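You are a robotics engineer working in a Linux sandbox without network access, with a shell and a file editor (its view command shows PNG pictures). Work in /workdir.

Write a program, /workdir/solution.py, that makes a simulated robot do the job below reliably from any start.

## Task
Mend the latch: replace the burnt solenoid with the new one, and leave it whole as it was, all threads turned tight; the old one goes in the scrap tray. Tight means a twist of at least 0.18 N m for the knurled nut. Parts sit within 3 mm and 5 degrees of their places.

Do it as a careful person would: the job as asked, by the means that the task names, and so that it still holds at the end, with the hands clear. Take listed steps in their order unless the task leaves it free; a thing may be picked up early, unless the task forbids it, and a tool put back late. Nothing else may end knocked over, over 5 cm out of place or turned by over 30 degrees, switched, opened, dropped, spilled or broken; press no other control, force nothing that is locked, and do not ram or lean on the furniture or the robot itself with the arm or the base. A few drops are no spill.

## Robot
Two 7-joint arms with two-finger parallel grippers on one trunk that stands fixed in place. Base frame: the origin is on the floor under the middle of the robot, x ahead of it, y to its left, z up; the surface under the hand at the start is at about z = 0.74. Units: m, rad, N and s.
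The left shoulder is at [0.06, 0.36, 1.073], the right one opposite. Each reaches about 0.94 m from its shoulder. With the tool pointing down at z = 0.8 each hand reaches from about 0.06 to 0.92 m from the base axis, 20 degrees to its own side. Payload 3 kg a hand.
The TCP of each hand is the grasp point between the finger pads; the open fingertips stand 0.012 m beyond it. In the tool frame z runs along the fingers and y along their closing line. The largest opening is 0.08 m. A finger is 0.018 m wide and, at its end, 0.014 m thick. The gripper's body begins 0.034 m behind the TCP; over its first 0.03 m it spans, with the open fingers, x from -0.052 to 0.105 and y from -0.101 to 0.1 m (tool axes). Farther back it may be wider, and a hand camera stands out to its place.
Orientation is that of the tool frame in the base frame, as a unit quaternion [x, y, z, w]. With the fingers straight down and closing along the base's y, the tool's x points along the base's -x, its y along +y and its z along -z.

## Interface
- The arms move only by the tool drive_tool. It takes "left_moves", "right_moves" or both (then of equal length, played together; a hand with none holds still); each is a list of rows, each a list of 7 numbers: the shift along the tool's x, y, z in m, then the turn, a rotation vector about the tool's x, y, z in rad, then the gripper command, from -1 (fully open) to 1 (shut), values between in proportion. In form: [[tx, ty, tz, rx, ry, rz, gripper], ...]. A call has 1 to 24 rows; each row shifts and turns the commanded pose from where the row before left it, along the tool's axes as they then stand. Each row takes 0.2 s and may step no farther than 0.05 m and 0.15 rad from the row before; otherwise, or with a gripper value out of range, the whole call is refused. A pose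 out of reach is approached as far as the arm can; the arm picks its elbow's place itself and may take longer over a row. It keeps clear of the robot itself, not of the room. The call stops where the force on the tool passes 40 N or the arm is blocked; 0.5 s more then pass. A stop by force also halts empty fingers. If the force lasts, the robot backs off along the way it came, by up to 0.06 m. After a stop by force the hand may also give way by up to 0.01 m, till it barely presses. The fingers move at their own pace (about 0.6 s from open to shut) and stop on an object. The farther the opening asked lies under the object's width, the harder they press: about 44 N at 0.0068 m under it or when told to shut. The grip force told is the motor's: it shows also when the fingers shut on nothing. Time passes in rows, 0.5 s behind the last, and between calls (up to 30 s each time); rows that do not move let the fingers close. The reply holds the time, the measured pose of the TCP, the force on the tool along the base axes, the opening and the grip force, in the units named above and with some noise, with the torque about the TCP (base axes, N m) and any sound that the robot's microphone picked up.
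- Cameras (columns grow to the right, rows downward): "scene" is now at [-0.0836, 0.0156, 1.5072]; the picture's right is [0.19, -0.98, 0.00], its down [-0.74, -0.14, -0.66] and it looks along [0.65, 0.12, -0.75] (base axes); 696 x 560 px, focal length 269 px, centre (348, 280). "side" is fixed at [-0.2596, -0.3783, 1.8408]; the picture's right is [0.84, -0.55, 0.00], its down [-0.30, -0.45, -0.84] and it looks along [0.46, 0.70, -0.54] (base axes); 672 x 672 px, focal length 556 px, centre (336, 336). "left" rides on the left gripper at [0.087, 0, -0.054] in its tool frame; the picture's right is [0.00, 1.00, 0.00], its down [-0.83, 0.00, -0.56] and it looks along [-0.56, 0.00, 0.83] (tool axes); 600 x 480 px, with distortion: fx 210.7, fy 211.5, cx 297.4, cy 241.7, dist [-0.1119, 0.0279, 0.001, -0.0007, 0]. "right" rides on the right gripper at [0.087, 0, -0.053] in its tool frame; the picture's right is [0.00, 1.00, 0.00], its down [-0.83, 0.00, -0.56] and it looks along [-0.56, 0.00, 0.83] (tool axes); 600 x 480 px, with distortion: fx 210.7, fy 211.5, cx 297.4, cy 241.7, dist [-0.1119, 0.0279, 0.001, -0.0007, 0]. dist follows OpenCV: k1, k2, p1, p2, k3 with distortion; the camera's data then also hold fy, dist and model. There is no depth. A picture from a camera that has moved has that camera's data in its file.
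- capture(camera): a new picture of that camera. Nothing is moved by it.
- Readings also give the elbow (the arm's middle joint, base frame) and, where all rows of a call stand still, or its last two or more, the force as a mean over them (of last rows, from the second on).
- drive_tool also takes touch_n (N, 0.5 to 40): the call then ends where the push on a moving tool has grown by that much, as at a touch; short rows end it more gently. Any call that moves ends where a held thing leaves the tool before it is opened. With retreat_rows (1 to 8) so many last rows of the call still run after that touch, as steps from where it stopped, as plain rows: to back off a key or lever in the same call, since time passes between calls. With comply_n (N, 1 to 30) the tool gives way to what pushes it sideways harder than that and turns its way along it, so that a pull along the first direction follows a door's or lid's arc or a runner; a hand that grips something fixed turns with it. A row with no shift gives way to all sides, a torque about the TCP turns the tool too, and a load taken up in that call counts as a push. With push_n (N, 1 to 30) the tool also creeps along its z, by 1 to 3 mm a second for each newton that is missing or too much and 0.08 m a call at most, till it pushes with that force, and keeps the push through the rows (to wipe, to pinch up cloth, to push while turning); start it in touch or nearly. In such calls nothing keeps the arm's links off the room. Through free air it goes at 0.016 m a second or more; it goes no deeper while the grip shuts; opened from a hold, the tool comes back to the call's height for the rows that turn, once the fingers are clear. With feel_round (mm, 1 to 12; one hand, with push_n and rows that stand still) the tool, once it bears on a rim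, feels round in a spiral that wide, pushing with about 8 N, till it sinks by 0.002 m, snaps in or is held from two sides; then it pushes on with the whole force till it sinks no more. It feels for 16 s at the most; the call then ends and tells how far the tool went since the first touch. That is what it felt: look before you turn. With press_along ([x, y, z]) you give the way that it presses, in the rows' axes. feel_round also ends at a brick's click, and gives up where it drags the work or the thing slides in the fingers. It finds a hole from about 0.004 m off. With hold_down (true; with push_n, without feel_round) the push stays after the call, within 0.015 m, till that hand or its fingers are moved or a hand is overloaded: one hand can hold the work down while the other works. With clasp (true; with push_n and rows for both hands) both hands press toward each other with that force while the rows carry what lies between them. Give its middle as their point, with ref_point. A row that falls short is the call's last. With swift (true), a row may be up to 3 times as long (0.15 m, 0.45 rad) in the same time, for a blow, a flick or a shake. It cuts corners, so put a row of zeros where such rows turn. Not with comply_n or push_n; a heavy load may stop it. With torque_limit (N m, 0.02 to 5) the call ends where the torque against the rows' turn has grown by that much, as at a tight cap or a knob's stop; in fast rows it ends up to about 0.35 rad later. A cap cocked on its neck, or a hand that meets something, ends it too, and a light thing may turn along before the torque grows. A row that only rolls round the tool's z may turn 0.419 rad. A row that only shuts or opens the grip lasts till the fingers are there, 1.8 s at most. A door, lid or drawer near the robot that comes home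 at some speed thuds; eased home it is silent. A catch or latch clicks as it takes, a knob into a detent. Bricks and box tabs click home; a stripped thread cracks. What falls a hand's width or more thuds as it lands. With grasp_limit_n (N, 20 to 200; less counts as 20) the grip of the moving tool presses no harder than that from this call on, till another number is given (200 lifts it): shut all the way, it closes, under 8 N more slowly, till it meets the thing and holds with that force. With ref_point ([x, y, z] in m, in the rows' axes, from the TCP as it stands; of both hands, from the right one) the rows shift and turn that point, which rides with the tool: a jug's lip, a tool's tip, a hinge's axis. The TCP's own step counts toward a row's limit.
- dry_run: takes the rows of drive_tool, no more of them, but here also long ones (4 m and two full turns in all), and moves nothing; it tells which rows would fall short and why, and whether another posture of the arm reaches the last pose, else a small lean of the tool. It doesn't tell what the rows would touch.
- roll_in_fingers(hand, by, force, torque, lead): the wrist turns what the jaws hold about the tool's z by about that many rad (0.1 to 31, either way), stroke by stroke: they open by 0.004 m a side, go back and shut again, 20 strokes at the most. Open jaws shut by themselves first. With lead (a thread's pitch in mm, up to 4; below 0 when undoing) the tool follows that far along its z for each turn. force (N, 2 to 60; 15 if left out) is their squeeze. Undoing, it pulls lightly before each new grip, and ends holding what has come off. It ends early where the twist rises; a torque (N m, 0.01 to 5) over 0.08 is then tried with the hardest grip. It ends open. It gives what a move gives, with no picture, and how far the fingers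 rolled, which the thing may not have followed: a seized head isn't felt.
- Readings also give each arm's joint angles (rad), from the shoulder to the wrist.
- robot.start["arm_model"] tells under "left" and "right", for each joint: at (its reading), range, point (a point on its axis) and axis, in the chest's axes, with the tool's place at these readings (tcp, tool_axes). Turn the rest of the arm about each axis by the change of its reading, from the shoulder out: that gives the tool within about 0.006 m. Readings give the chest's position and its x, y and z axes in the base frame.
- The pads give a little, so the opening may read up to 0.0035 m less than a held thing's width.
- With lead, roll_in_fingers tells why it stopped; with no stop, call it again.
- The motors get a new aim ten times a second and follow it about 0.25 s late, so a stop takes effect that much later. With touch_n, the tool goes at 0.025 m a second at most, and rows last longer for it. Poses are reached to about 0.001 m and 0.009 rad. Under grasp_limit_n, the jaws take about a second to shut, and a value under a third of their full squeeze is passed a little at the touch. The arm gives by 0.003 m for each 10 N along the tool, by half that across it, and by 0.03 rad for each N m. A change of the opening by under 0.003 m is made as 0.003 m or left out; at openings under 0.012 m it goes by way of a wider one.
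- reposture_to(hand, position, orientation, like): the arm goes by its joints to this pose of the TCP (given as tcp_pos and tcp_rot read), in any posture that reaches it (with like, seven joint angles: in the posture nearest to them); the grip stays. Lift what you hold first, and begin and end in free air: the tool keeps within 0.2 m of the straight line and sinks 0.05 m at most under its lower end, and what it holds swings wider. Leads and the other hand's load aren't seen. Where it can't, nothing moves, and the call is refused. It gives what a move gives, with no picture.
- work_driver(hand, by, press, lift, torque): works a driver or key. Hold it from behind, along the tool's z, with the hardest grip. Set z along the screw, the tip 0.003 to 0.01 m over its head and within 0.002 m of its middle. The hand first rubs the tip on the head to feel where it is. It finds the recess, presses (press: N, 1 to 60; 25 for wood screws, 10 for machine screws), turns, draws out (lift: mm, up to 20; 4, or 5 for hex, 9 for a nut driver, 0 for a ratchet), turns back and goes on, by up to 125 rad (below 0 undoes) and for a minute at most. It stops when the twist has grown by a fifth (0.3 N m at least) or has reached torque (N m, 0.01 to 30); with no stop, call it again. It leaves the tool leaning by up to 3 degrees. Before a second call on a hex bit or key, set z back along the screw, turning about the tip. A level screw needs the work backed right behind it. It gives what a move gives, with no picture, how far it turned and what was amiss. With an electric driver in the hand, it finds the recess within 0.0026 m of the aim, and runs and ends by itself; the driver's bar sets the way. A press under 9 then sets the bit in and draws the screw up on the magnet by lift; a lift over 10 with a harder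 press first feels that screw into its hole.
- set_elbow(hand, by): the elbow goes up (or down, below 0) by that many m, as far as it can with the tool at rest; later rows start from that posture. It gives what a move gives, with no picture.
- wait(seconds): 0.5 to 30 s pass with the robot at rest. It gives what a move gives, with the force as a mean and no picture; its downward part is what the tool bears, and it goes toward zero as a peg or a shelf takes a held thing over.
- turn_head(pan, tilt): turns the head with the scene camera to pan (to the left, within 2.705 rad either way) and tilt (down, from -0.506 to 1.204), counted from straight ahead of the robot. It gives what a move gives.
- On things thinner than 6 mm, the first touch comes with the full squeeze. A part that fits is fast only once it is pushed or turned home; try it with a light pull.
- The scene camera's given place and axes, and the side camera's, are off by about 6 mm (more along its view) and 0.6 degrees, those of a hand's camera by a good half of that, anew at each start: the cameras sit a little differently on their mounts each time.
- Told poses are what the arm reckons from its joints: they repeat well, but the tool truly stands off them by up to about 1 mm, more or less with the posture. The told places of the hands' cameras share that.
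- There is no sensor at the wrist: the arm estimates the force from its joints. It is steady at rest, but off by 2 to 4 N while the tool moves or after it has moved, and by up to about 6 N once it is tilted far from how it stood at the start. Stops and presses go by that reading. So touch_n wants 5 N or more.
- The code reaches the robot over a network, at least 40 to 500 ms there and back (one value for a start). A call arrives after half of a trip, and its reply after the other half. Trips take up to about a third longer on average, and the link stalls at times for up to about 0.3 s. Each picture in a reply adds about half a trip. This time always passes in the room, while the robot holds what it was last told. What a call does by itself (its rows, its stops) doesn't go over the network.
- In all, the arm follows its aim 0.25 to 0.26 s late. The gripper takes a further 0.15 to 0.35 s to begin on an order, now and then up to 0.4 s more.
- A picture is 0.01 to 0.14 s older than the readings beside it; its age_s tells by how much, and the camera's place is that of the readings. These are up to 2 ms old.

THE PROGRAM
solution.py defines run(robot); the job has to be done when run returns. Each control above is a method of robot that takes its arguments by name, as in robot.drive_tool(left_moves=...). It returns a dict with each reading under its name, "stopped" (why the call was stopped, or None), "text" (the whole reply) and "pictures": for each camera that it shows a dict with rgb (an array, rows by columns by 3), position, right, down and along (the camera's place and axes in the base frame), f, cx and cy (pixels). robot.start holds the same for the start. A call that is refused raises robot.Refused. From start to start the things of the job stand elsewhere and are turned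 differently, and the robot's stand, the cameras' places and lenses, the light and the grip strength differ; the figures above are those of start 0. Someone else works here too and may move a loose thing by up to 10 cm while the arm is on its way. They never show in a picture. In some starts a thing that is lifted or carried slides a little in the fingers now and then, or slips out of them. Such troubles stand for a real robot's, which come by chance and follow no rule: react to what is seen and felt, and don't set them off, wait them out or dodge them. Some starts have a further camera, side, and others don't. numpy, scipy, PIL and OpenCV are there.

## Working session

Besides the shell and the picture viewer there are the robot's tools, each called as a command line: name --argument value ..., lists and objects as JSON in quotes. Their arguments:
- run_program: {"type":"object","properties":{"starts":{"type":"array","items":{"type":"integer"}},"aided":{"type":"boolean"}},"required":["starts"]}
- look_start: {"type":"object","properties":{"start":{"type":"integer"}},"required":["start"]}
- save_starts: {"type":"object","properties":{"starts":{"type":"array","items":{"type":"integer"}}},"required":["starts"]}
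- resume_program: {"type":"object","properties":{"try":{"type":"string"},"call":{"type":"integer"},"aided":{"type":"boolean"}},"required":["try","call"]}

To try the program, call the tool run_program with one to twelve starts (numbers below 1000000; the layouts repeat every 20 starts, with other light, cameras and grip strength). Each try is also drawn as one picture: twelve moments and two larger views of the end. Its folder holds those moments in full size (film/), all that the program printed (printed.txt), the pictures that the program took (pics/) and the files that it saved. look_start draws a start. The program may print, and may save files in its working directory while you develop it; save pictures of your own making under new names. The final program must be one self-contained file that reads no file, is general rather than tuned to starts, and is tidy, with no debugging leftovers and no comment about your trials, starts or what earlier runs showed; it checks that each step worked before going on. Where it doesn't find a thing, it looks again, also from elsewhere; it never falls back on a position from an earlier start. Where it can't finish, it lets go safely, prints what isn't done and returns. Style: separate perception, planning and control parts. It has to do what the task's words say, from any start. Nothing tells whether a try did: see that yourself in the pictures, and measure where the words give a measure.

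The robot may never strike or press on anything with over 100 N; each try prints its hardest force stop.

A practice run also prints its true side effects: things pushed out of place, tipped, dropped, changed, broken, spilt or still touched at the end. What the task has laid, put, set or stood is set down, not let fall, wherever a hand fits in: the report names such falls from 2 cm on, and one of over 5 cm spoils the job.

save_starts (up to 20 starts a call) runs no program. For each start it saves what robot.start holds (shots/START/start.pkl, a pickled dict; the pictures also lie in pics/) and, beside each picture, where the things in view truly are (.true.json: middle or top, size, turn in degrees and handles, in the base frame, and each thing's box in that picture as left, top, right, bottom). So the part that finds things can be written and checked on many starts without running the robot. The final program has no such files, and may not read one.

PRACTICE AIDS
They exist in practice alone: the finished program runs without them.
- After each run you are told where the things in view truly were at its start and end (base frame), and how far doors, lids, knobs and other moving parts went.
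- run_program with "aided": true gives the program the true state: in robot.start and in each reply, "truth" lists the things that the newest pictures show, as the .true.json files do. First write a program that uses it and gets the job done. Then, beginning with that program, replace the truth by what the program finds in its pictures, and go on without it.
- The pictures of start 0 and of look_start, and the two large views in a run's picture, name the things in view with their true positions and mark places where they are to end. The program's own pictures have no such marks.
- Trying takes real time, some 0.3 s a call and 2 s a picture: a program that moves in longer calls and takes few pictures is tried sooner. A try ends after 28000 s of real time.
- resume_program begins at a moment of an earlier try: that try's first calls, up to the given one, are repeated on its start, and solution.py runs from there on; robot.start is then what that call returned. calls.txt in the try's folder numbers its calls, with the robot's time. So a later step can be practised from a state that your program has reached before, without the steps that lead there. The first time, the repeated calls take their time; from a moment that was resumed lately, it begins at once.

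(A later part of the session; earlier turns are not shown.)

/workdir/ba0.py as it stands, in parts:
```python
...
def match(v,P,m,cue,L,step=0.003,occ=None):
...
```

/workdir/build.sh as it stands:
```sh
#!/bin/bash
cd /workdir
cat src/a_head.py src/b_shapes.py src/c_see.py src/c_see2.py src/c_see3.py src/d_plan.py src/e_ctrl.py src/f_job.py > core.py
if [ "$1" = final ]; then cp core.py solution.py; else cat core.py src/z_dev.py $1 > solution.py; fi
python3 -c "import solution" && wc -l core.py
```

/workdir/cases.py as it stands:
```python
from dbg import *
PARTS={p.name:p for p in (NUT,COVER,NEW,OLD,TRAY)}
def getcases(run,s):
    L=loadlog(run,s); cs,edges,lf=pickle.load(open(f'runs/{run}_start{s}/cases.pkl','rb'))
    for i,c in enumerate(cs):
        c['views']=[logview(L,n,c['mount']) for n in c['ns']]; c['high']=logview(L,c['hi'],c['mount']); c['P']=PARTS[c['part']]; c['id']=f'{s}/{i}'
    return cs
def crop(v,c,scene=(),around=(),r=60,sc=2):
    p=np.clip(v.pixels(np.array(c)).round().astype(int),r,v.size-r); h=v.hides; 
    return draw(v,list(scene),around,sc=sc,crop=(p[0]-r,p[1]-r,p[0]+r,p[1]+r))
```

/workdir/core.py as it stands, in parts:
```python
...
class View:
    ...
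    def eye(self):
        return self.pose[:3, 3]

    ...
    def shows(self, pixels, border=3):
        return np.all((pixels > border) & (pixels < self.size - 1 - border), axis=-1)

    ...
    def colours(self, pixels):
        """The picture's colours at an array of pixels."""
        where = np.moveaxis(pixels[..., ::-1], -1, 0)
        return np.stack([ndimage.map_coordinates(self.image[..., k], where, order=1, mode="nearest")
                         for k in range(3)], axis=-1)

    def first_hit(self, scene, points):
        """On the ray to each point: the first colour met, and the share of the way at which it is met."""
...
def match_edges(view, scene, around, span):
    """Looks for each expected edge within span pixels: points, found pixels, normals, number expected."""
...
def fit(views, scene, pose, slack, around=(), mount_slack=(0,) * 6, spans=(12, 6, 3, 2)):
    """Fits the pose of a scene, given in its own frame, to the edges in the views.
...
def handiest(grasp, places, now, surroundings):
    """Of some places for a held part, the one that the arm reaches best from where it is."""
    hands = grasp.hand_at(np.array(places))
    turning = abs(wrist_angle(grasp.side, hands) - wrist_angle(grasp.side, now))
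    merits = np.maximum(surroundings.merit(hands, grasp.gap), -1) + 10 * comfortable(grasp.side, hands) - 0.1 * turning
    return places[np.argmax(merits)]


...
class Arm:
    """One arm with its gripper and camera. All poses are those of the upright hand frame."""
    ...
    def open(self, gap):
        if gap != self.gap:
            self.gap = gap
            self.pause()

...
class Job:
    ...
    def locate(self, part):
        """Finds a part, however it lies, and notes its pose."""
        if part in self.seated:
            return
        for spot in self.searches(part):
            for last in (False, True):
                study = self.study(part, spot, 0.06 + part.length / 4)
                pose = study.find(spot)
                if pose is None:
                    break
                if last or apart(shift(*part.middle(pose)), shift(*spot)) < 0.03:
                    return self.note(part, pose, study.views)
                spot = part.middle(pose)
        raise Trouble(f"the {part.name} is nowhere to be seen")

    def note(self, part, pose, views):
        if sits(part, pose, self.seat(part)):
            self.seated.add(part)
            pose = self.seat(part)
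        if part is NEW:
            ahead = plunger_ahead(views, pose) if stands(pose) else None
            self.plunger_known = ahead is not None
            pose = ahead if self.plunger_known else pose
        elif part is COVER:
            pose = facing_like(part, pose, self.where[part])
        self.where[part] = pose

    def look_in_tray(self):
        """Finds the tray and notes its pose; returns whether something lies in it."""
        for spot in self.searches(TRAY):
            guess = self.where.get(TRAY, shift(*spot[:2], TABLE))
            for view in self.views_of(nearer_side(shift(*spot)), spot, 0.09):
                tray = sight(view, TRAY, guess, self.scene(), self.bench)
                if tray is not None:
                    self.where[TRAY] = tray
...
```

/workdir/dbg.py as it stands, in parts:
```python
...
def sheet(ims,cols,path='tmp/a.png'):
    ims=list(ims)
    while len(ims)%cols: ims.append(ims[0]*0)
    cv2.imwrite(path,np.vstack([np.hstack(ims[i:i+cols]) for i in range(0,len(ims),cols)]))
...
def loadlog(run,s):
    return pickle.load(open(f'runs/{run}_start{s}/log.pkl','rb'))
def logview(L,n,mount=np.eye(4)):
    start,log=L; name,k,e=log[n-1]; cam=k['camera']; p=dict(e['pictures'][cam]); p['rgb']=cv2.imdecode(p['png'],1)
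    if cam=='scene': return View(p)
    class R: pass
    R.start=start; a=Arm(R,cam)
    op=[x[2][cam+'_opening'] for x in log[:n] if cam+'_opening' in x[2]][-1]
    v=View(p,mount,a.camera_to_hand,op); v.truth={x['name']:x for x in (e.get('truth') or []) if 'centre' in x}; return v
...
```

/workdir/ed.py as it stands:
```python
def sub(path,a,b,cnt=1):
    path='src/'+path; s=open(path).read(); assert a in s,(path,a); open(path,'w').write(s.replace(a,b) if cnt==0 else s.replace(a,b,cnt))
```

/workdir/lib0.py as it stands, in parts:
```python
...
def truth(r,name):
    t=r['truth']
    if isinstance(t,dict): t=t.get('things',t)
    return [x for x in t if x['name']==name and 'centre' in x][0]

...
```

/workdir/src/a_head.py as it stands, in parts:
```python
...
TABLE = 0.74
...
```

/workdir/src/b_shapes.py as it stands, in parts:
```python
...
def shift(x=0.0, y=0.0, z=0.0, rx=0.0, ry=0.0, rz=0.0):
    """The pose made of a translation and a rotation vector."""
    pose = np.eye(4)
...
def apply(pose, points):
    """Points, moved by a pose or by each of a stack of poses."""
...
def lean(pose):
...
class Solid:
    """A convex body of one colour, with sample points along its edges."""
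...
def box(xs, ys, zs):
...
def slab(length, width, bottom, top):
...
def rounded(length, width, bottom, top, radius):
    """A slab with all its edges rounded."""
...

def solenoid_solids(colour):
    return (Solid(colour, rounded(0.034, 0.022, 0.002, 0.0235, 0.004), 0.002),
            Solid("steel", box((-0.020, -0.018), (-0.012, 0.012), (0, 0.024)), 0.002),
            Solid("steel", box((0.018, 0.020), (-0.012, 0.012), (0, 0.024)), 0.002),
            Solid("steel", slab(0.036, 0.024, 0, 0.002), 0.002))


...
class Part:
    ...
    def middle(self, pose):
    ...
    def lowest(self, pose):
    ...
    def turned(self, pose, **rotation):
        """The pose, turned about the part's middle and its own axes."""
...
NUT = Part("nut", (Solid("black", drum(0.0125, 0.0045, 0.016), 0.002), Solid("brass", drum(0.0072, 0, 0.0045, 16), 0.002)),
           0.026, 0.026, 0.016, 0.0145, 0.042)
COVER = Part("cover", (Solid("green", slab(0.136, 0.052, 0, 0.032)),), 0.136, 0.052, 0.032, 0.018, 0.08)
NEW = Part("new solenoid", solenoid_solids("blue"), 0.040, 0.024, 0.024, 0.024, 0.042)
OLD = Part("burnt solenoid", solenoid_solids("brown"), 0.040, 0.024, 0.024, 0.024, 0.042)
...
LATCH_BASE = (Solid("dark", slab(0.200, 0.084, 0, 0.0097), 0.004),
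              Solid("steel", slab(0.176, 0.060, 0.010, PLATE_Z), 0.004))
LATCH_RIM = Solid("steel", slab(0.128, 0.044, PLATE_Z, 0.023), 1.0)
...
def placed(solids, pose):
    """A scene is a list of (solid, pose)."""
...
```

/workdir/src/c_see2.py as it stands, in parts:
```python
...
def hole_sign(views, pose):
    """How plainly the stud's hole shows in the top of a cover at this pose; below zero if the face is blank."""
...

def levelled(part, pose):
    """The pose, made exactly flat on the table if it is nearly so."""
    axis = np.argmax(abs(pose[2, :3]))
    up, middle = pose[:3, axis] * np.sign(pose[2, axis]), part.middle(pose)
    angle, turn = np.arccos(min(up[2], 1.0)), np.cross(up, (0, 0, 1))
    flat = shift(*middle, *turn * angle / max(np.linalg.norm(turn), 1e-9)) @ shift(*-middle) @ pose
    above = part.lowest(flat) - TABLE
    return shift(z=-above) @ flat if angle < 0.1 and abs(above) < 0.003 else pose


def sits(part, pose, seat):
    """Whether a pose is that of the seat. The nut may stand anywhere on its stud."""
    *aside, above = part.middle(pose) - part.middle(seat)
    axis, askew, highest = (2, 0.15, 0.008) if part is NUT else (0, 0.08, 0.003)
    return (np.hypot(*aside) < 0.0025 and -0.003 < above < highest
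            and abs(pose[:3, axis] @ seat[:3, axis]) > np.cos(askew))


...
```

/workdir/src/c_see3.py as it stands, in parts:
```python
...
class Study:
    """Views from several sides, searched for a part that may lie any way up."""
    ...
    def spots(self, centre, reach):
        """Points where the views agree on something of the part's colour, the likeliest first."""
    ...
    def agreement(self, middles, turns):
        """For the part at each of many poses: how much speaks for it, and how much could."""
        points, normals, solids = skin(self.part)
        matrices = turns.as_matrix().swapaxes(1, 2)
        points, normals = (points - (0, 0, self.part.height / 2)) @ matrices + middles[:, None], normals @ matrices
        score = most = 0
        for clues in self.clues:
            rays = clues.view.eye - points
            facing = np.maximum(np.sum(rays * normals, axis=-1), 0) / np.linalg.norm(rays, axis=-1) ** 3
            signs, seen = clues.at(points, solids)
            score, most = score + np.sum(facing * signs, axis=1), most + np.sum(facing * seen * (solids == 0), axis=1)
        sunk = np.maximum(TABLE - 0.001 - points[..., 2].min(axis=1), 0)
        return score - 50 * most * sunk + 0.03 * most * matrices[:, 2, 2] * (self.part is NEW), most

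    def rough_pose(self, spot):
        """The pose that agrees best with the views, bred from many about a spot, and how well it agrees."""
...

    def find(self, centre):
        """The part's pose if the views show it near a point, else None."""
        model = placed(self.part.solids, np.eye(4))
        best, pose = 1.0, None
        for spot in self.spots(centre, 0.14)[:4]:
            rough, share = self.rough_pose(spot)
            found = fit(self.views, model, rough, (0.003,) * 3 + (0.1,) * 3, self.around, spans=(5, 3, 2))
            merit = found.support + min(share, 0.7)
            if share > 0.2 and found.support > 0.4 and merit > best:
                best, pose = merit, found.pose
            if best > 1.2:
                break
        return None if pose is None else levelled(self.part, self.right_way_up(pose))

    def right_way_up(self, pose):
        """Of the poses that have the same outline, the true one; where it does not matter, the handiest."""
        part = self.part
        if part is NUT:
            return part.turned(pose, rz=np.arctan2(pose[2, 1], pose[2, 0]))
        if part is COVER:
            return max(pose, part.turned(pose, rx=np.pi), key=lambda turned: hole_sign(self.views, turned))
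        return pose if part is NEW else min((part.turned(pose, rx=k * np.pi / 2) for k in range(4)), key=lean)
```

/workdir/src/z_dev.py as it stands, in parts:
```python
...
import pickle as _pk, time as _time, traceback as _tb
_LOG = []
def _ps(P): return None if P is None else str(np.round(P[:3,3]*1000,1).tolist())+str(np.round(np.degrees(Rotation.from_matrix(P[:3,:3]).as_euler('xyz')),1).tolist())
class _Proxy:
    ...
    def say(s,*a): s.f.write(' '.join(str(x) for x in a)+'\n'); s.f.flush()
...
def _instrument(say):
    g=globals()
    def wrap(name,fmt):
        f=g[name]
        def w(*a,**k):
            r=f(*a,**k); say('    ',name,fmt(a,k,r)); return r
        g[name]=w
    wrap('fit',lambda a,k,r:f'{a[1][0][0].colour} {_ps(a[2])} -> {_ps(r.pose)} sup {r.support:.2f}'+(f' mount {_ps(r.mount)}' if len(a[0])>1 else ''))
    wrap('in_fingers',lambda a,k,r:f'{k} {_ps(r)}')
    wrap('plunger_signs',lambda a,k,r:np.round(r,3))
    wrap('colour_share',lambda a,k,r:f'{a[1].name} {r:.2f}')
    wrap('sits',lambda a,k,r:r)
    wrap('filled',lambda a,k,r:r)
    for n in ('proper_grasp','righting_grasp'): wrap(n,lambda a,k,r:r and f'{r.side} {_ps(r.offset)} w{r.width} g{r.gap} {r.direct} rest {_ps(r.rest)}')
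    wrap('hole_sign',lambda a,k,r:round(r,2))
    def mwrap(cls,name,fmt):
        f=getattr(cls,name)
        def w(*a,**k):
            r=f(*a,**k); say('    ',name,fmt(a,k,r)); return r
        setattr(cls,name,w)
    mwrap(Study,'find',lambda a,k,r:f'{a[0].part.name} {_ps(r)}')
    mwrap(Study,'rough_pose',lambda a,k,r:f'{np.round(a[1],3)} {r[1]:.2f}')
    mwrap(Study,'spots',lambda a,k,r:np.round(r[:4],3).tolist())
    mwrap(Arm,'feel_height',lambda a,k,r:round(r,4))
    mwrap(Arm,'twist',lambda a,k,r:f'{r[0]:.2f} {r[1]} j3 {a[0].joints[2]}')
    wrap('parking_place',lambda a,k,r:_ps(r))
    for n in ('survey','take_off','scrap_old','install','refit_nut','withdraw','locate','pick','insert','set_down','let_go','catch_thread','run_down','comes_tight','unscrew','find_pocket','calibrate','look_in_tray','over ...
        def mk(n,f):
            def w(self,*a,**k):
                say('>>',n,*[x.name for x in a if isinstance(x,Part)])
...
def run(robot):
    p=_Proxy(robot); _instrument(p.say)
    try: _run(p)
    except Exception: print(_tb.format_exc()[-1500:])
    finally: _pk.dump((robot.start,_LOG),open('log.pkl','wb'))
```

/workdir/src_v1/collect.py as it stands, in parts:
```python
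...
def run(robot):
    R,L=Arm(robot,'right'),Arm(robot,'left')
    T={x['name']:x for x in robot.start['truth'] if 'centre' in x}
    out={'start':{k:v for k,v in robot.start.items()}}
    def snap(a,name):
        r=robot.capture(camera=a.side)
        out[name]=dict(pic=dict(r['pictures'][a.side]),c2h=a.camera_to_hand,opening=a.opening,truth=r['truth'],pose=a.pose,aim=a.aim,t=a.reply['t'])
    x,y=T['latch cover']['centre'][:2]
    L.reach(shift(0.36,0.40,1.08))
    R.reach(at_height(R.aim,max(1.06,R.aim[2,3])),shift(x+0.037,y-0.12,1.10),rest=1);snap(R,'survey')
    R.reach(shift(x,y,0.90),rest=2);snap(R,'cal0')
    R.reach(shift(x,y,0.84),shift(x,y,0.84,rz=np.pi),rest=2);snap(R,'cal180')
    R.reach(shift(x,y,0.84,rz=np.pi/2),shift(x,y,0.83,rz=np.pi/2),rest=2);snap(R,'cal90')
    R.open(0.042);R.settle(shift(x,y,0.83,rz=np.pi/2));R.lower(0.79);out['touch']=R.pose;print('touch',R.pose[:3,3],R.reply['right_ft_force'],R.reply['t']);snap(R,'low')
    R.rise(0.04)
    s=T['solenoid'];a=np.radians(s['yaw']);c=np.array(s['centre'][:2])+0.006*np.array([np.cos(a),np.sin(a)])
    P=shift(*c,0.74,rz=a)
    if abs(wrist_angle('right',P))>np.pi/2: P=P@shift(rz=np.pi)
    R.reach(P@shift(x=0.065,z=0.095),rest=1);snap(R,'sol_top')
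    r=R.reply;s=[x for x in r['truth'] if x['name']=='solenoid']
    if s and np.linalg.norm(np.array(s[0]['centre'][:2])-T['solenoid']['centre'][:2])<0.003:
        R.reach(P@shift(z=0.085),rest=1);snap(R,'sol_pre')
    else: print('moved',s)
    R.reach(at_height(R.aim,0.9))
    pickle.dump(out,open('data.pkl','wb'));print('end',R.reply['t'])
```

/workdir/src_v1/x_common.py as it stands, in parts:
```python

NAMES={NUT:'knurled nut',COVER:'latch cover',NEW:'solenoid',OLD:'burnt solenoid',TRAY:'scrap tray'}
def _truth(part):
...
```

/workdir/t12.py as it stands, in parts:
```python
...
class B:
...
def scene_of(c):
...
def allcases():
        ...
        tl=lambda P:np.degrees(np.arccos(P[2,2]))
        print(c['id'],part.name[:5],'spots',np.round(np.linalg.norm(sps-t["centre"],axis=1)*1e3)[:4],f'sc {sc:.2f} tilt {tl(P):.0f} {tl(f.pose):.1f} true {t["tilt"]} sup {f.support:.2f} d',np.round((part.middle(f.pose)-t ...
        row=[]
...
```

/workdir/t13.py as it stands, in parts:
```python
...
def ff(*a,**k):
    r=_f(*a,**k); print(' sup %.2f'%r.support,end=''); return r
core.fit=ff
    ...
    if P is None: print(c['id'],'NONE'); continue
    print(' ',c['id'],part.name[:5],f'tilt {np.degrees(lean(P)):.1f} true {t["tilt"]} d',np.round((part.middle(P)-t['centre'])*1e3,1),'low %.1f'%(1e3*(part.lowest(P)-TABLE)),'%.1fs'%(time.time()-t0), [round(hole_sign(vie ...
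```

```bash
cd /workdir && python3 - <<'EOF'
from ed import sub
sub('b_shapes.py','''    return (Solid(colour, rounded(0.034, 0.022, 0.002, 0.0235, 0.004), 0.002),
            Solid("steel", box((-0.020, -0.018), (-0.012, 0.012), (0, 0.024)), 0.002),
            Solid("steel", box((0.018, 0.020), (-0.012, 0.012), (0, 0.024)), 0.002),''','''    return (Solid(colour, rounded(0.035, 0.0225, 0.0015, 0.0235, 0.004), 0.002),
            Solid("steel", box((-0.020, -0.017), (-0.012, 0.012), (0, 0.024)), 0.002),
            Solid("steel", box((0.017, 0.020), (-0.012, 0.012), (0, 0.024)), 0.002),''')
s=open('src/c_see2.py').read()
a=s.index('def levelled'); b=s.index('def sits')
s=s[:a]+'''def plate_sign(views, pose, around):
    """How plainly the steel plate shows on the underside of a new solenoid at this pose; below zero if the face is blue."""
    points = apply(pose, box(np.linspace(-0.011, 0.011, 5), (-0.005, 0, 0.005), (0.0005,)))
    sign = 0.04 * pose[2, 2]
    for view in views:
        rays, pixels = points - view.eye, view.pixels(points)
        facing = rays @ pose[:3, 2] / np.linalg.norm(rays, axis=1)
        seen = (facing > 0.25) & view.shows(pixels) & (view.first_hit(around, points)[1] > 0.99)
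        red, _, blue = view.colours(pixels).T
        sign += np.mean(seen * facing * (0.3 - (blue - red) / (np.maximum(blue, red) + 0.01)))
    return sign


def squared(part, pose):
    """The pose, turned about the part's middle till a face of it is level."""
    axis = np.argmax(abs(pose[2, :3]))
    turn, _ = Rotation.align_vectors((0, 0, np.sign(pose[2, axis])), pose[:3, axis])
    return shift(*part.middle(pose), *turn.as_rotvec()) @ shift(*-part.middle(pose)) @ pose


def levelled(part, pose):
    """The pose, laid exactly flat on the table if it is nearly so."""
    flat = squared(part, pose)
    above = part.lowest(flat) - TABLE
    return shift(z=-above) @ flat if abs(pose[2, :3]).max() > np.cos(0.1) and abs(above) < 0.003 else pose


'''+s[b:]
open('src/c_see2.py','w').write(s)
s=open('src/c_see3.py').read()
a=s.index('    def find(')
s=s[:a]+'''    def find(self, centre):
        """The part's pose if the views show it near a point, else None."""
        best, pose = 1.0, None
        for spot in self.spots(centre, 0.14)[:4]:
            rough, share = self.rough_pose(spot)
            found = max(self.fitted(squared(self.part, rough)), self.fitted(rough), key=lambda trial: trial.support)
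            merit = found.support + min(share, 0.7)
            if share > 0.2 and found.support > 0.4 and merit > best:
                best, pose = merit, found.pose
            if best > 1.2:
                break
        return None if pose is None else levelled(self.part, self.right_way_up(pose))

    def fitted(self, pose):
        for spans in ((7, 5, 3), (3, 2)):
            found = fit(self.views, placed(self.part.solids, np.eye(4)), self.right_way_up(pose),
                        (0.003,) * 3 + (0.1,) * 3, self.around, spans=spans)
            pose = found.pose
        return found

    def right_way_up(self, pose):
        """Of the poses that have the same outline, the true one; where it does not matter, the handiest."""
        part = self.part
        if part is NUT:
            return part.turned(pose, rz=np.arctan2(pose[2, 1], pose[2, 0]))
        if part is COVER:
            return max(pose, part.turned(pose, rx=np.pi), key=lambda turned: hole_sign(self.views, turned))
        rolls = [part.turned(pose, rx=k * np.pi / 2) for k in range(4)]
        return max(rolls, key=lambda turned: plate_sign(self.views, turned, self.around)) if part is NEW else min(rolls, key=lean)


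'''
s=s.replace(" + 0.03 * most * matrices[:, 2, 2] * (self.part is NEW), most",", most")
open('src/c_see3.py','w').write(s)
sub('z_dev.py',"    wrap('hole_sign',lambda a,k,r:round(r,2))\n","")
sub('z_dev.py',"    mwrap(Study,'find',lambda a,k,r:f'{a[0].part.name} {_ps(r)}')\n","""    _look=Arm.look
    def look(s):
        v=_look(s); v.n=len(_LOG); v.mount=s.mount; return v
    Arm.look=look
    def rec(a,k,r):
        S=a[0]; plain=lambda bs:[(s.colour,s.corners,p) for s,p in bs]
        _STUDIES.append(dict(part=S.part.name,ns=[v.n for v in S.views],mount=S.views[0].mount,around=plain(S.around),edges=S.bench.edges,leaflet=plain([S.bench.leaflet]),heaps=plain(S.bench.heaps),centre=a[1],result=r))
        return f'{S.part.name} {_ps(r)}'
    mwrap(Study,'find',rec)
    mwrap(Study,'fitted',lambda a,k,r:f'{_ps(a[1])} -> {_ps(r.pose)} sup {r.support:.2f}')
""")
sub('z_dev.py',"_LOG = []","_LOG = []; _STUDIES = []")
sub('z_dev.py',"    finally: _pk.dump((robot.start,_LOG),open('log.pkl','wb'))","    finally: _pk.dump((robot.start,_LOG),open('log.pkl','wb')); _pk.dump(_STUDIES,open('studies.pkl','wb'))")
sub('z_dev.py',"r=f(*a,**k); say('    ',name,fmt(a,k,r)); return r\n        g[name]=w","r=f(*a,**k); t=fmt(a,k,r)\n            if t!='': say('    ',name,t)\n            return r\n        g[name]=w")
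sub('z_dev.py',"wrap('fit',lambda a,k,r:f'","wrap('fit',lambda a,k,r:'' if a[3][3] else f'")
sub('z_dev.py',"wrap('plunger_signs',lambda a,k,r:np.round(r,3))","wrap('plunger_signs',lambda a,k,r:np.round(r,3).tolist())")
EOF
./build.sh; cat > t17.py <<'EOF'
from t12 import *
import re
def report(id,part,S,centre,t):
    t0=time.time(); P=S.find(np.array(centre))
    if P is None: print(id,'NONE'); return
    print(id,part.name[:5],f'tilt {np.degrees(lean(P)):.1f} true {t["tilt"]} d',np.round((part.middle(P)-t['centre'])*1e3,1),'low %.1f'%(1e3*(part.lowest(P)-TABLE)),'%.1fs'%(time.time()-t0),'sup %.2f'%S.fitted(P).support)
for c,bench in allcases():
    t=c['truth'][c['part']]; report(c['id'],c['P'],Study(c['views'],c['P'],scene_of(c),bench),np.array(t['centre'])+[0.03,0.02,0],t)
L=loadlog('021',6); mount=pp([0.6,0.5,1.9],[0.2,-0.5,0.7]); latch=pp([447.9,-48.1,740.2],[0,0,89.4]); ns=[]
bench=B(np.array([[1,0,-1.0],[-1,0,0.2],[0,1,-0.4],[0,-1,-0.6]]),shift(0.8,0,TABLE))
for l in open('runs/021_start6/log.txt'):
    m=re.match(r'#(\d+) capture',l)
    if m: ns.append(int(m[1]))
    m=re.match(r'\s+find (new solenoid|cover|nut)',l)
    if m:
        part=PARTS[m[1]]; views=[logview(L,n,mount) for n in ns[-4:]]; t=views[0].truth[{NEW:'solenoid',COVER:'latch cover',NUT:'knurled nut'}[part]]
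        report(ns[-1],part,Study(views,part,placed((*LATCH_BASE,LATCH_RIM),latch),bench),t['centre'],t)
EOF
time python3 t17.py
```

```text
1764 core.py
3/0 nut tilt 180.0 true 180 d [ 0.6 -0.2  0. ] low 0.0 2.1s sup 0.90
3/1 nut tilt 90.0 true 90 d [ 0.8 -0.4 -0.5] low 0.0 1.9s sup 0.95
3/2 burnt tilt 27.0 true 29 d [ 1.1 -7.   1.2] low 12.6 1.4s sup 0.60
3/3 NONE
3/4 burnt tilt 20.3 true 75 d [-0.3 -5.5  3.7] low 18.8 4.1s sup 0.47
3/5 burnt tilt 14.1 true 98 d [-4.7 -2.8 -0.5] low 1.2 1.4s sup 0.53
3/6 burnt tilt 6.6 true 90 d [ 6.5 -3.1  1. ] low -0.9 1.4s sup 0.53
3/7 new s tilt 90.0 true 90 d [0.3 6.  0. ] low 0.0 1.5s sup 0.96
3/8 new s tilt 90.0 true 90 d [3.1 4.4 0. ] low 0.0 1.5s sup 0.92
3/9 new s tilt 19.3 true 20 d [-4.2  2.5 -1.1] low 13.9 1.5s sup 0.89
3/10 new s tilt 16.9 true 17 d [-1.1 -4.9 -1.2] low 0.7 1.5s sup 0.89
3/11 new s tilt 92.2 true 90 d [ 0.2 -5.7  0.8] low 13.1 2.0s sup 0.94
3/12 new s tilt 180.0 true 180 d [-5.  -2.7  0. ] low 0.0 1.5s sup 0.95
8/0 nut tilt 180.0 true 180 d [ 0.7 -0.3  0. ] low 0.0 2.6s sup 0.83
8/1 nut tilt 180.0 true 180 d [ 1.  -0.3  0. ] low 0.0 2.6s sup 0.88
8/2 nut tilt 90.0 true 90 d [ 1.4 -0.5 -0.5] low 0.0 2.8s sup 0.95
8/3 nut tilt 89.6 true 90 d [ 1.2 -0.5  0.1] low 45.6 2.4s sup 0.86
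8/4 nut tilt 90.2 true 90 d [ 0.6 -0.1  0.1] low 45.6 2.0s sup 0.88
8/5 cover tilt 28.1 true 28 d [ 1.  -0.8  0.8] low 0.4 2.6s sup 1.00
124 new s tilt 0.0 true 0 d [ 5.  -1.6  0. ] low 0.0 2.1s sup 0.79
146 new s tilt 0.0 true 0 d [5.9 0.8 0. ] low 0.0 2.0s sup 0.97
166 new s tilt 90.0 true 90 d [5.4 0.8 0. ] low 0.0 2.0s sup 0.98
188 new s tilt 0.0 true 0 d [5.3 0.6 0. ] low 0.0 2.0s sup 0.97
209 new s tilt 90.0 true 90 d [5.  0.9 0. ] low 0.0 2.1s sup 0.97
231 new s tilt 0.0 true 0 d [5.3 0.1 0. ] low 0.0 2.0s sup 0.96
252 new s tilt 0.0 true 0 d [4.9 0.7 0. ] low 0.0 1.9s sup 0.91
273 new s tilt 0.0 true 0 d [5.2 0.1 0. ] low 0.0 2.1s sup 0.97
292 new s tilt 90.0 true 90 d [5.3 0.8 0. ] low 0.0 2.2s sup 0.99
313 new s tilt 0.0 true 0 d [5.9 0.2 0. ] low 0.0 2.1s sup 0.97
334 new s tilt 90.0 true 90 d [5.3 0.5 0. ] low 0.0 1.7s sup 0.99
355 new s tilt 0.0 true 0 d [5.3 0.4 0. ] low 0.0 1.7s sup 0.97
377 new s tilt 90.0 true 90 d [6.3 0.3 0. ] low 0.0 1.5s sup 0.95
398 new s tilt 0.0 true 0 d [5.4 1.1 0. ] low 0.0 1.9s sup 0.96
419 new s tilt 90.0 true 90 d [5.7 0.2 0. ] low 0.0 1.7s sup 0.99
440 new s tilt 0.0 true 0 d [5.6 0.8 0. ] low 0.0 1.4s sup 0.97
461 new s tilt 90.0 true 90 d [6.1 0.2 0. ] low 0.0 1.5s sup 0.99
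483 new s tilt 0.0 true 0 d [5.5 0.8 0. ] low 0.0 1.4s sup 0.96
504 new s tilt 90.0 true 90 d [5.5 0.6 0. ] low 0.0 1.4s sup 0.99
525 new s tilt 0.0 true 0 d [5.1 0.5 0. ] low 0.0 1.4s sup 0.96
546 new s tilt 90.0 true 90 d [5.1 0.1 0. ] low 0.0 1.4s sup 0.99
567 new s tilt 0.0 true 0 d [5.3 0.7 0. ] low 0.0 1.4s sup 0.95
589 new s tilt 90.0 true 90 d [5.5 0.1 0. ] low 0.0 1.4s sup 0.99
610 new s tilt 0.0 true 0 d [5.5 0.2 0. ] low 0.0 1.4s sup 0.98
640 new s tilt 0.4 true 0 d [-0.  -5.3  0.9] low 13.8 1.4s sup 0.98
648 cover tilt 0.0 true 0 d [0.4 0.3 0. ] low 0.0 2.3s sup 0.92
674 cover tilt 0.4 true 0 d [ 0.7  0.3 -0.2] low 12.6 2.2s sup 0.95
682 cover tilt 0.3 true 0 d [0.7 0.3 0.1] low 13.0 2.5s sup 0.96
705 cover tilt 0.5 true 0 d [0.2 0.2 0.2] low 13.0 2.4s sup 0.95
713 cover tilt 0.3 true 0 d [0.2 0.1 0. ] low 12.8 2.4s sup 0.95
736 cover tilt 0.3 true 0 d [0.1 0.7 0.1] low 12.9 2.2s sup 0.93
744 cover tilt 0.4 true 0 d [ 0.2  0.6 -0.1] low 12.6 2.4s sup 0.95
767 cover tilt 0.5 true 0 d [0.1 0.2 0.1] low 12.8 2.9s sup 0.95
775 cover tilt 0.4 true 0 d [ 0.2  0.1 -0.2] low 12.6 2.7s sup 0.94
794 cover tilt 0.4 true 0 d [0.2 0.2 0.1] low 12.9 2.2s sup 0.96
818 cover tilt 0.4 true 0 d [0.5 1.  0. ] low 12.8 2.3s sup 0.95
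827 nut tilt 0.0 true 0 d [0.3 1.1 0. ] low 0.0 2.1s sup 0.95
real	2m45.660s
user	3m25.398s
sys	0m1.649s
```

```bash
cd /workdir && cat > t18.py <<'EOF'
from t12 import *
ims=[]
for c,bench in allcases():
    if c['P'] is not OLD: continue
    t=c['truth'][c['part']]; S=Study(c['views'],OLD,scene_of(c),bench); sp=S.spots(np.array(t['centre']),0.14)
    rough,share=S.rough_pose(sp[0]); fs=[S.fitted(squared(OLD,rough)),S.fitted(rough)]; f=max(fs,key=lambda f:f.support)
    print(c['id'],t['centre'],t['yaw'],t['tilt'],np.round(sp[:3],3).tolist(),round(share,2),ps(rough),[(ps(g.pose),round(g.support,2)) for g in fs])
    ims+=[crop(v,t['centre'],placed(OLD.solids,f.pose),scene_of(c),r=50,sc=4) for v in c['views']]
sheet([cv2.resize(i,(340,340),interpolation=cv2.INTER_AREA) for i in ims],4)
EOF
python3 t18.py
```

```text
3/2 [0.399, 0.019, 0.769] -79.0 29 [[0.399, 0.014, 0.77], [0.449, 0.084, 0.76], [0.259, -0.021, 0.76]] 0.81 [407.25  14.67 760.77] [-3.4120e+01  1.0000e-01  1.0153e+02] [('[405.56  11.9  759.18] [-26.13   4.11 100.16]', np.float64(0.59)), ('[405.56  12.13 759.47] [-26.73   4.14  99.7 ]', np.float64(0.61))]
3/3 [0.36, -0.077, 0.752] -11.0 180 [[0.365, -0.077, 0.75], [0.47, 0.063, 0.75], [0.395, 0.048, 0.77]] 0.39 [367.77 -78.62 763.42] [177.42  -0.21 166.63] [('[371.93 -78.17 740.24] [ -7.94  12.46 171.74]', np.float64(0.33)), ('[373.35 -78.06 741.43] [ -9.35  16.28 172.  ]', np.float64(0.3))]
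3/4 [0.394, 0.019, 0.771] -84.0 75 [[0.389, 0.009, 0.76], [0.444, 0.094, 0.77], [0.254, -0.016, 0.76]] 0.92 [406.3   15.07 768.27] [-74.69  -6.45  97.32] [('[388.82  13.69 763.34] [27.36 -7.72 98.16]', np.float64(0.4)), ('[389.5   13.51 763.49] [20.24 -1.44 93.39]', np.float64(0.48))]
3/5 [0.344, -0.001, 0.759] -147.0 98 [[0.339, -0.001, 0.77], [0.454, 0.099, 0.75], [0.399, 0.054, 0.77]] 0.85 [345.67 -13.53 760.46] [-96.03 -12.51  32.87] [('[342.2   -4.12 746.83] [ -8.53 -11.32  31.54]', np.float64(0.54)), ('[342.24  -4.14 746.83] [ -8.68 -11.36  31.62]', np.float64(0.54))]
3/6 [0.463, 0.038, 0.752] -35.0 90 [[0.468, 0.038, 0.76], [0.398, 0.053, 0.77], [0.568, 0.068, 0.76]] 0.89 [463.22  25.44 752.67] [-84.96   1.44 -32.4 ] [('[470.59  35.79 741.  ] [  6.4   -1.72 -36.45]', np.float64(0.53)), ('[470.62  35.73 741.06] [  6.35  -1.86 -36.51]', np.float64(0.55))]
```

View /workdir/tmp/a.png

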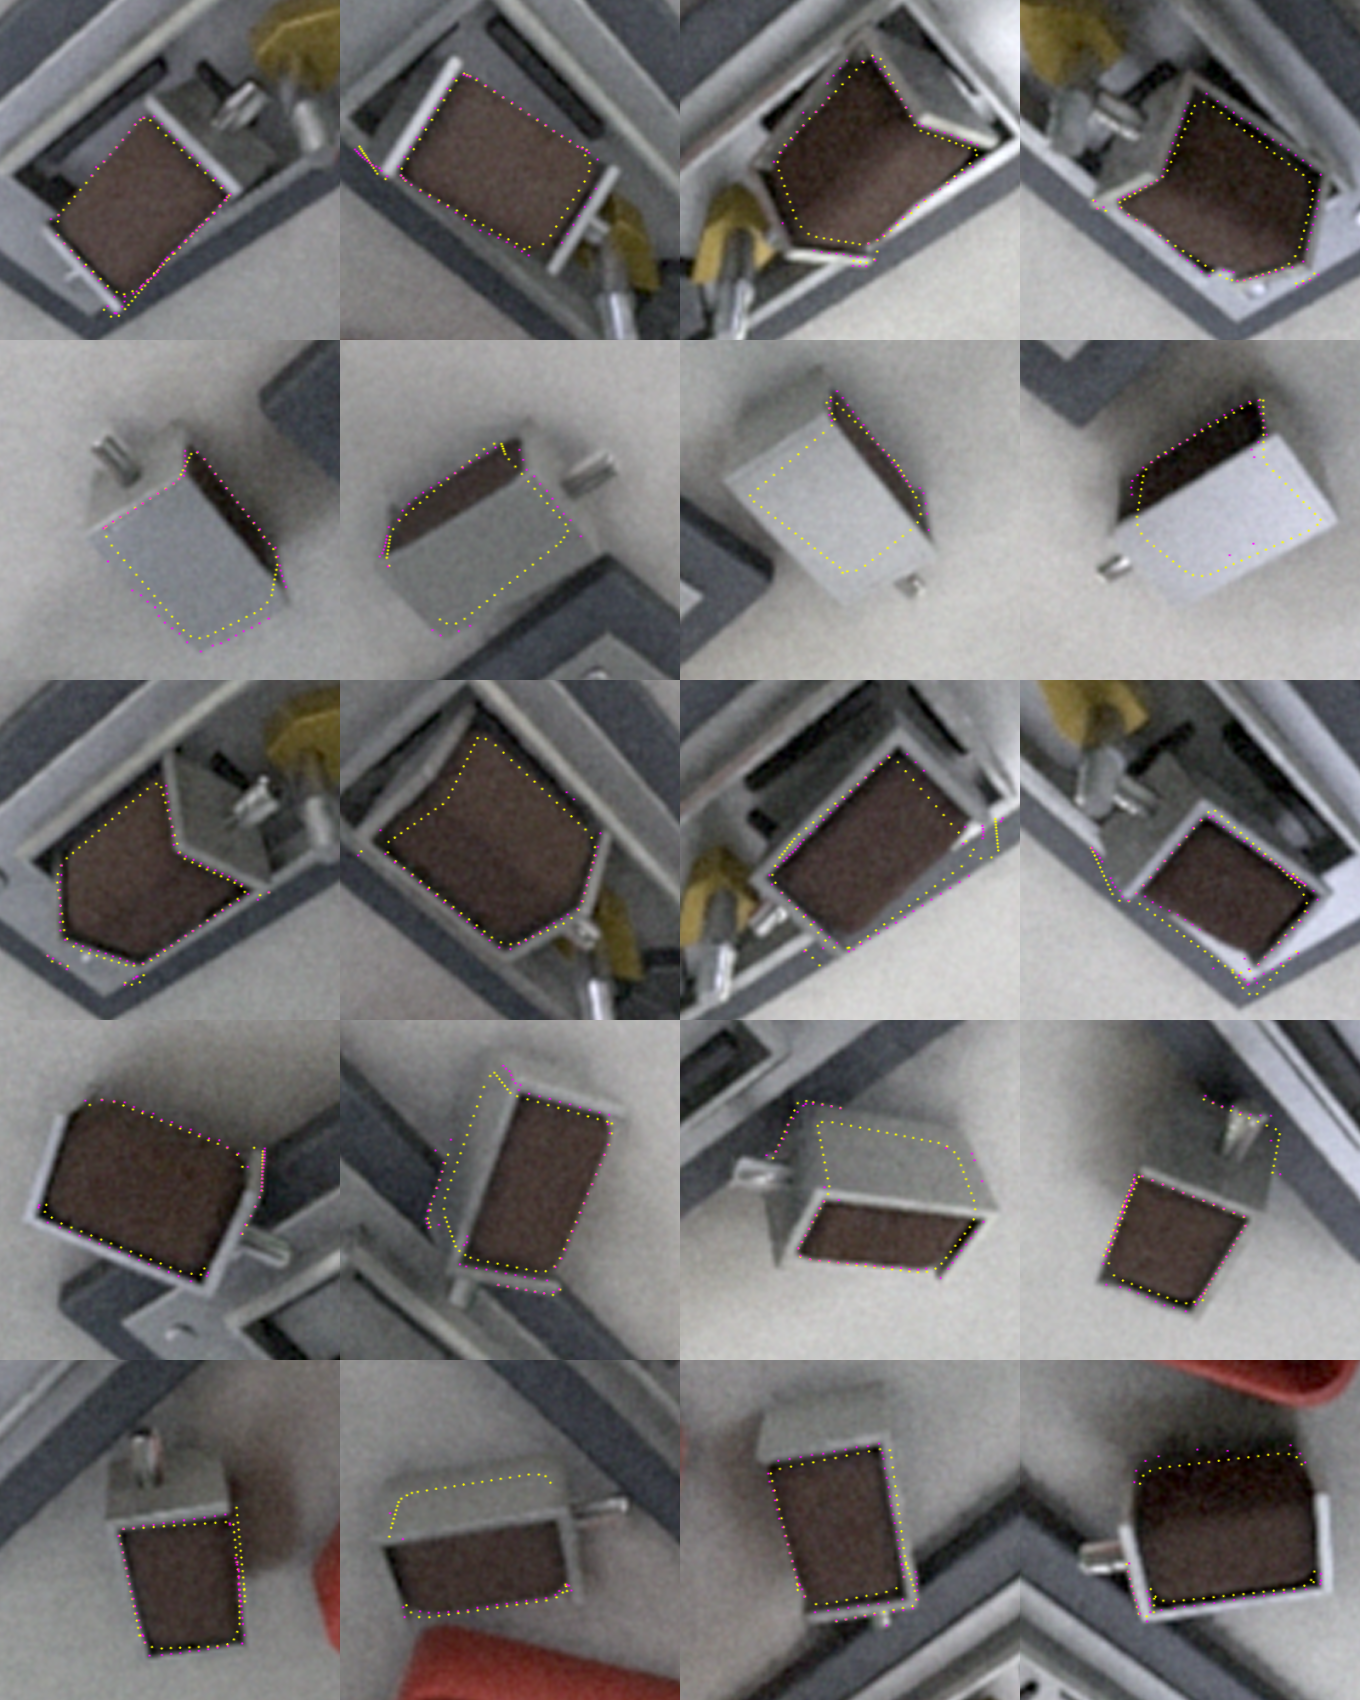

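```bash
cd /workdir && cat > t16.py <<'EOF'
from t12 import *
sets=[]
for c,bench in allcases():
    if c['P'] is not OLD: continue
    t=c['truth'][c['part']]; S=Study(c['views'],OLD,scene_of(c),bench); sp=S.spots(np.array(t['centre']),0.14)
    sets.append((c['views'],S.rough_pose(sp[0])[0],scene_of(c)))
def solids(p):
    a,b,lo,hi,r,e,t,w=p
    return (Solid('brown', rounded(a, b, lo, hi, r), 0.002),
            Solid("steel", box((-0.020, -e), (-w, w), (0, 0.024)), 0.002),
            Solid("steel", box((e, 0.020), (-w, w), (0, 0.024)), 0.002),
            Solid("steel", slab(0.036, 2*w, 0, t), 0.002))
def cost(p,show=False):
    tot=0
    m=placed(solids(p),np.eye(4))
    for views,P,ar in sets:
        f=fit(views,m,P,(0.003,0.003,0.003,0.1,0.1,0.1),ar,spans=(6,4,3))
        d=[];n=0
        for v in views:
            pts,px,nr,c=match_edges(v,[(s,f.pose@q) for s,q in m],ar,3); d+=list(np.sum((v.pixels(pts)-px)*nr,axis=1)); n+=c
        d=np.array(d); tot+=1-np.sum(1/(1+(d/0.8)**2))/n
        if show: print(ps(f.pose),round(f.support,2),np.median(d).round(2),np.std(d).round(2))
    return tot
p=np.array([0.035,0.0225,0.0015,0.0235,0.004,0.017,0.002,0.012]); best=cost(p,True); print(best)
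for step in (0.001,0.0005):
    imp=True
    while imp:
        imp=False
        for k in range(7):
            for s in (-1,1):
                q=p.copy(); q[k]+=s*step
                if q[4]<0.0005: continue
                c=cost(q)
                if c<best-5e-3: best,p,imp=c,q,True
    print(step,np.round(p*1000,2),best)
cost(p,True)
EOF
time python3 t16.py
```

```text
[405.77  13.03 759.89] [-28.1    3.07  99.43] 0.61 0.02 1.64
[366.99 -78.82 765.32] [179.68   0.18 168.69] 0.81 -0.03 1.26
[407.17  15.62 769.5 ] [-74.34  -4.84  96.95] 0.56 -0.13 1.66
[345.55 -14.25 760.4 ] [-97.54 -11.14  32.09] 0.7 -0.21 1.16
[462.31  24.35 753.  ] [-86.56  -4.13 -35.52] 0.7 -0.03 1.43
2.2591794061192108
0.001 [36.  22.5  0.5 24.5  3.  16.   2.  12. ] 1.6520049392728096
0.0005 [36.  22.5  1.  24.5  3.  16.5  2.  12. ] 1.4775975829904793
[406.23  13.14 757.95] [-26.97   1.77 100.25] 0.76 0.22 0.95
[367.73 -78.97 765.86] [179.69   0.53 168.87] 0.87 -0.04 0.99
[408.5   14.24 768.07] [-82.61  -6.69  95.89] 0.84 -0.16 0.92
[346.43 -14.67 760.73] [-101.7   -12.24   32.95] 0.79 -0.09 0.96
[461.04  24.14 752.41] [-92.78  -0.54 -35.27] 0.82 -0.07 1.07
real	1m4.263s
user	1m9.291s
sys	0m0.935s
```

```bash
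cd /workdir && python3 - <<'EOF'
from ed import sub
sub('b_shapes.py','rounded(0.035, 0.0225, 0.0015, 0.0235, 0.004)','rounded(0.0355, 0.0225, 0.001, 0.024, 0.0035)')
sub('b_shapes.py','(-0.020, -0.017)','(-0.020, -0.0165)')
sub('b_shapes.py','(0.017, 0.020)','(0.0165, 0.020)')
s=open('src/c_see3.py').read()
a=s.index('        return None if pose is None else levelled')
s=s[:a]+'''        if pose is None:
            return None
        if self.part is OLD:      # any of its sides may serve as the top
            pose = min(rolls(OLD, pose), key=lean)
        return levelled(self.part, self.right_way_up(pose))

    def fitted(self, pose):
        for spans in ((7, 5, 3), (3, 2)):
            found = fit(self.views, placed(self.part.solids, np.eye(4)), self.right_way_up(pose),
                        (0.003,) * 3 + (0.1,) * 3, self.around, spans=spans)
            pose = found.pose
        return found

    def right_way_up(self, pose):
        """Of the poses that have the same outline, the true one; the nut's gets a level y."""
        part = self.part
        if part is NUT:
            return part.turned(pose, rz=np.arctan2(pose[2, 1], pose[2, 0]))
        if part is COVER:
            return max(rolls(part, pose)[::2], key=lambda turned: hole_sign(self.views, turned))
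        if part is NEW:
            return max(rolls(part, pose), key=lambda turned: plate_sign(self.views, turned, self.around))
        return pose


'''
open('src/c_see3.py','w').write(s)
sub('c_see2.py','def squared(','''def rolls(part, pose):
    return [part.turned(pose, rx=quarters * np.pi / 2) for quarters in range(4)]


def squared(''')
EOF
./build.sh; sed -i 's/^    if m:$/    if m and ns[-1] in (124,146,166,640,648,674,827):/' t17.py; time python3 t17.py
```

```text
1773 core.py
3/0 nut tilt 180.0 true 180 d [ 0.6 -0.2  0. ] low 0.0 2.1s sup 0.90
3/1 nut tilt 90.0 true 90 d [ 0.8 -0.4 -0.5] low 0.0 2.0s sup 0.95
3/2 burnt tilt 22.2 true 29 d [ 0.7 -6.6 -0.6] low 12.1 1.5s sup 0.69
3/3 burnt tilt 0.0 true 180 d [ 7.8 -1.9  0. ] low 0.0 1.5s sup 0.44
3/4 burnt tilt 12.8 true 75 d [ 2.2 -7.1 -0.1] low 15.0 1.4s sup 0.57
3/5 burnt tilt 14.2 true 98 d [-4.2 -3.2 -0.5] low 1.2 1.5s sup 0.66
3/6 burnt tilt 0.0 true 90 d [ 5.3 -3.9  0. ] low 0.0 1.5s sup 0.58
3/7 new s tilt 90.0 true 90 d [-0.3  6.2  0. ] low 0.0 1.5s sup 0.95
3/8 new s tilt 90.0 true 90 d [3.6 4.2 0. ] low 0.0 1.5s sup 0.92
3/9 new s tilt 18.3 true 20 d [-4.   2.2 -1.7] low 13.6 1.5s sup 0.84
3/10 new s tilt 17.2 true 17 d [-1.  -4.7 -1.7] low 0.1 1.4s sup 0.74
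3/11 new s tilt 94.5 true 90 d [ 0.3 -5.8 -0.4] low 11.5 1.5s sup 0.80
3/12 new s tilt 180.0 true 180 d [-5.4 -2.8  0. ] low 0.0 1.6s sup 0.90
8/0 nut tilt 180.0 true 180 d [ 0.7 -0.3  0. ] low 0.0 2.0s sup 0.83
8/1 nut tilt 180.0 true 180 d [ 1.  -0.3  0. ] low 0.0 2.0s sup 0.88
8/2 nut tilt 90.0 true 90 d [ 1.4 -0.5 -0.5] low 0.0 2.3s sup 0.95
8/3 nut tilt 89.6 true 90 d [ 1.2 -0.5  0.1] low 45.6 2.0s sup 0.86
8/4 nut tilt 90.2 true 90 d [ 0.6 -0.1  0.1] low 45.6 2.0s sup 0.88
8/5 cover tilt 28.1 true 28 d [ 1.  -0.8  0.8] low 0.4 2.4s sup 1.00
124 new s tilt 6.8 true 0 d [ 5.2 -1.4  0. ] low -1.5 1.9s sup 0.77
146 new s tilt 0.0 true 0 d [5.9 0.8 0. ] low 0.0 1.9s sup 0.79
166 new s tilt 96.0 true 90 d [ 5.4  1.5 -0.3] low -1.5 1.9s sup 0.94
640 new s tilt 0.1 true 0 d [-0.  -5.4 -0. ] low 12.9 1.9s sup 0.94
648 cover tilt 0.0 true 0 d [0.4 0.3 0. ] low 0.0 3.0s sup 0.92
674 cover tilt 0.4 true 0 d [ 0.7  0.3 -0.2] low 12.6 3.0s sup 0.95
827 nut tilt 0.0 true 0 d [0.3 1.1 0. ] low 0.0 2.4s sup 0.95
real	1m18.320s
user	1m41.127s
sys	0m1.322s
```

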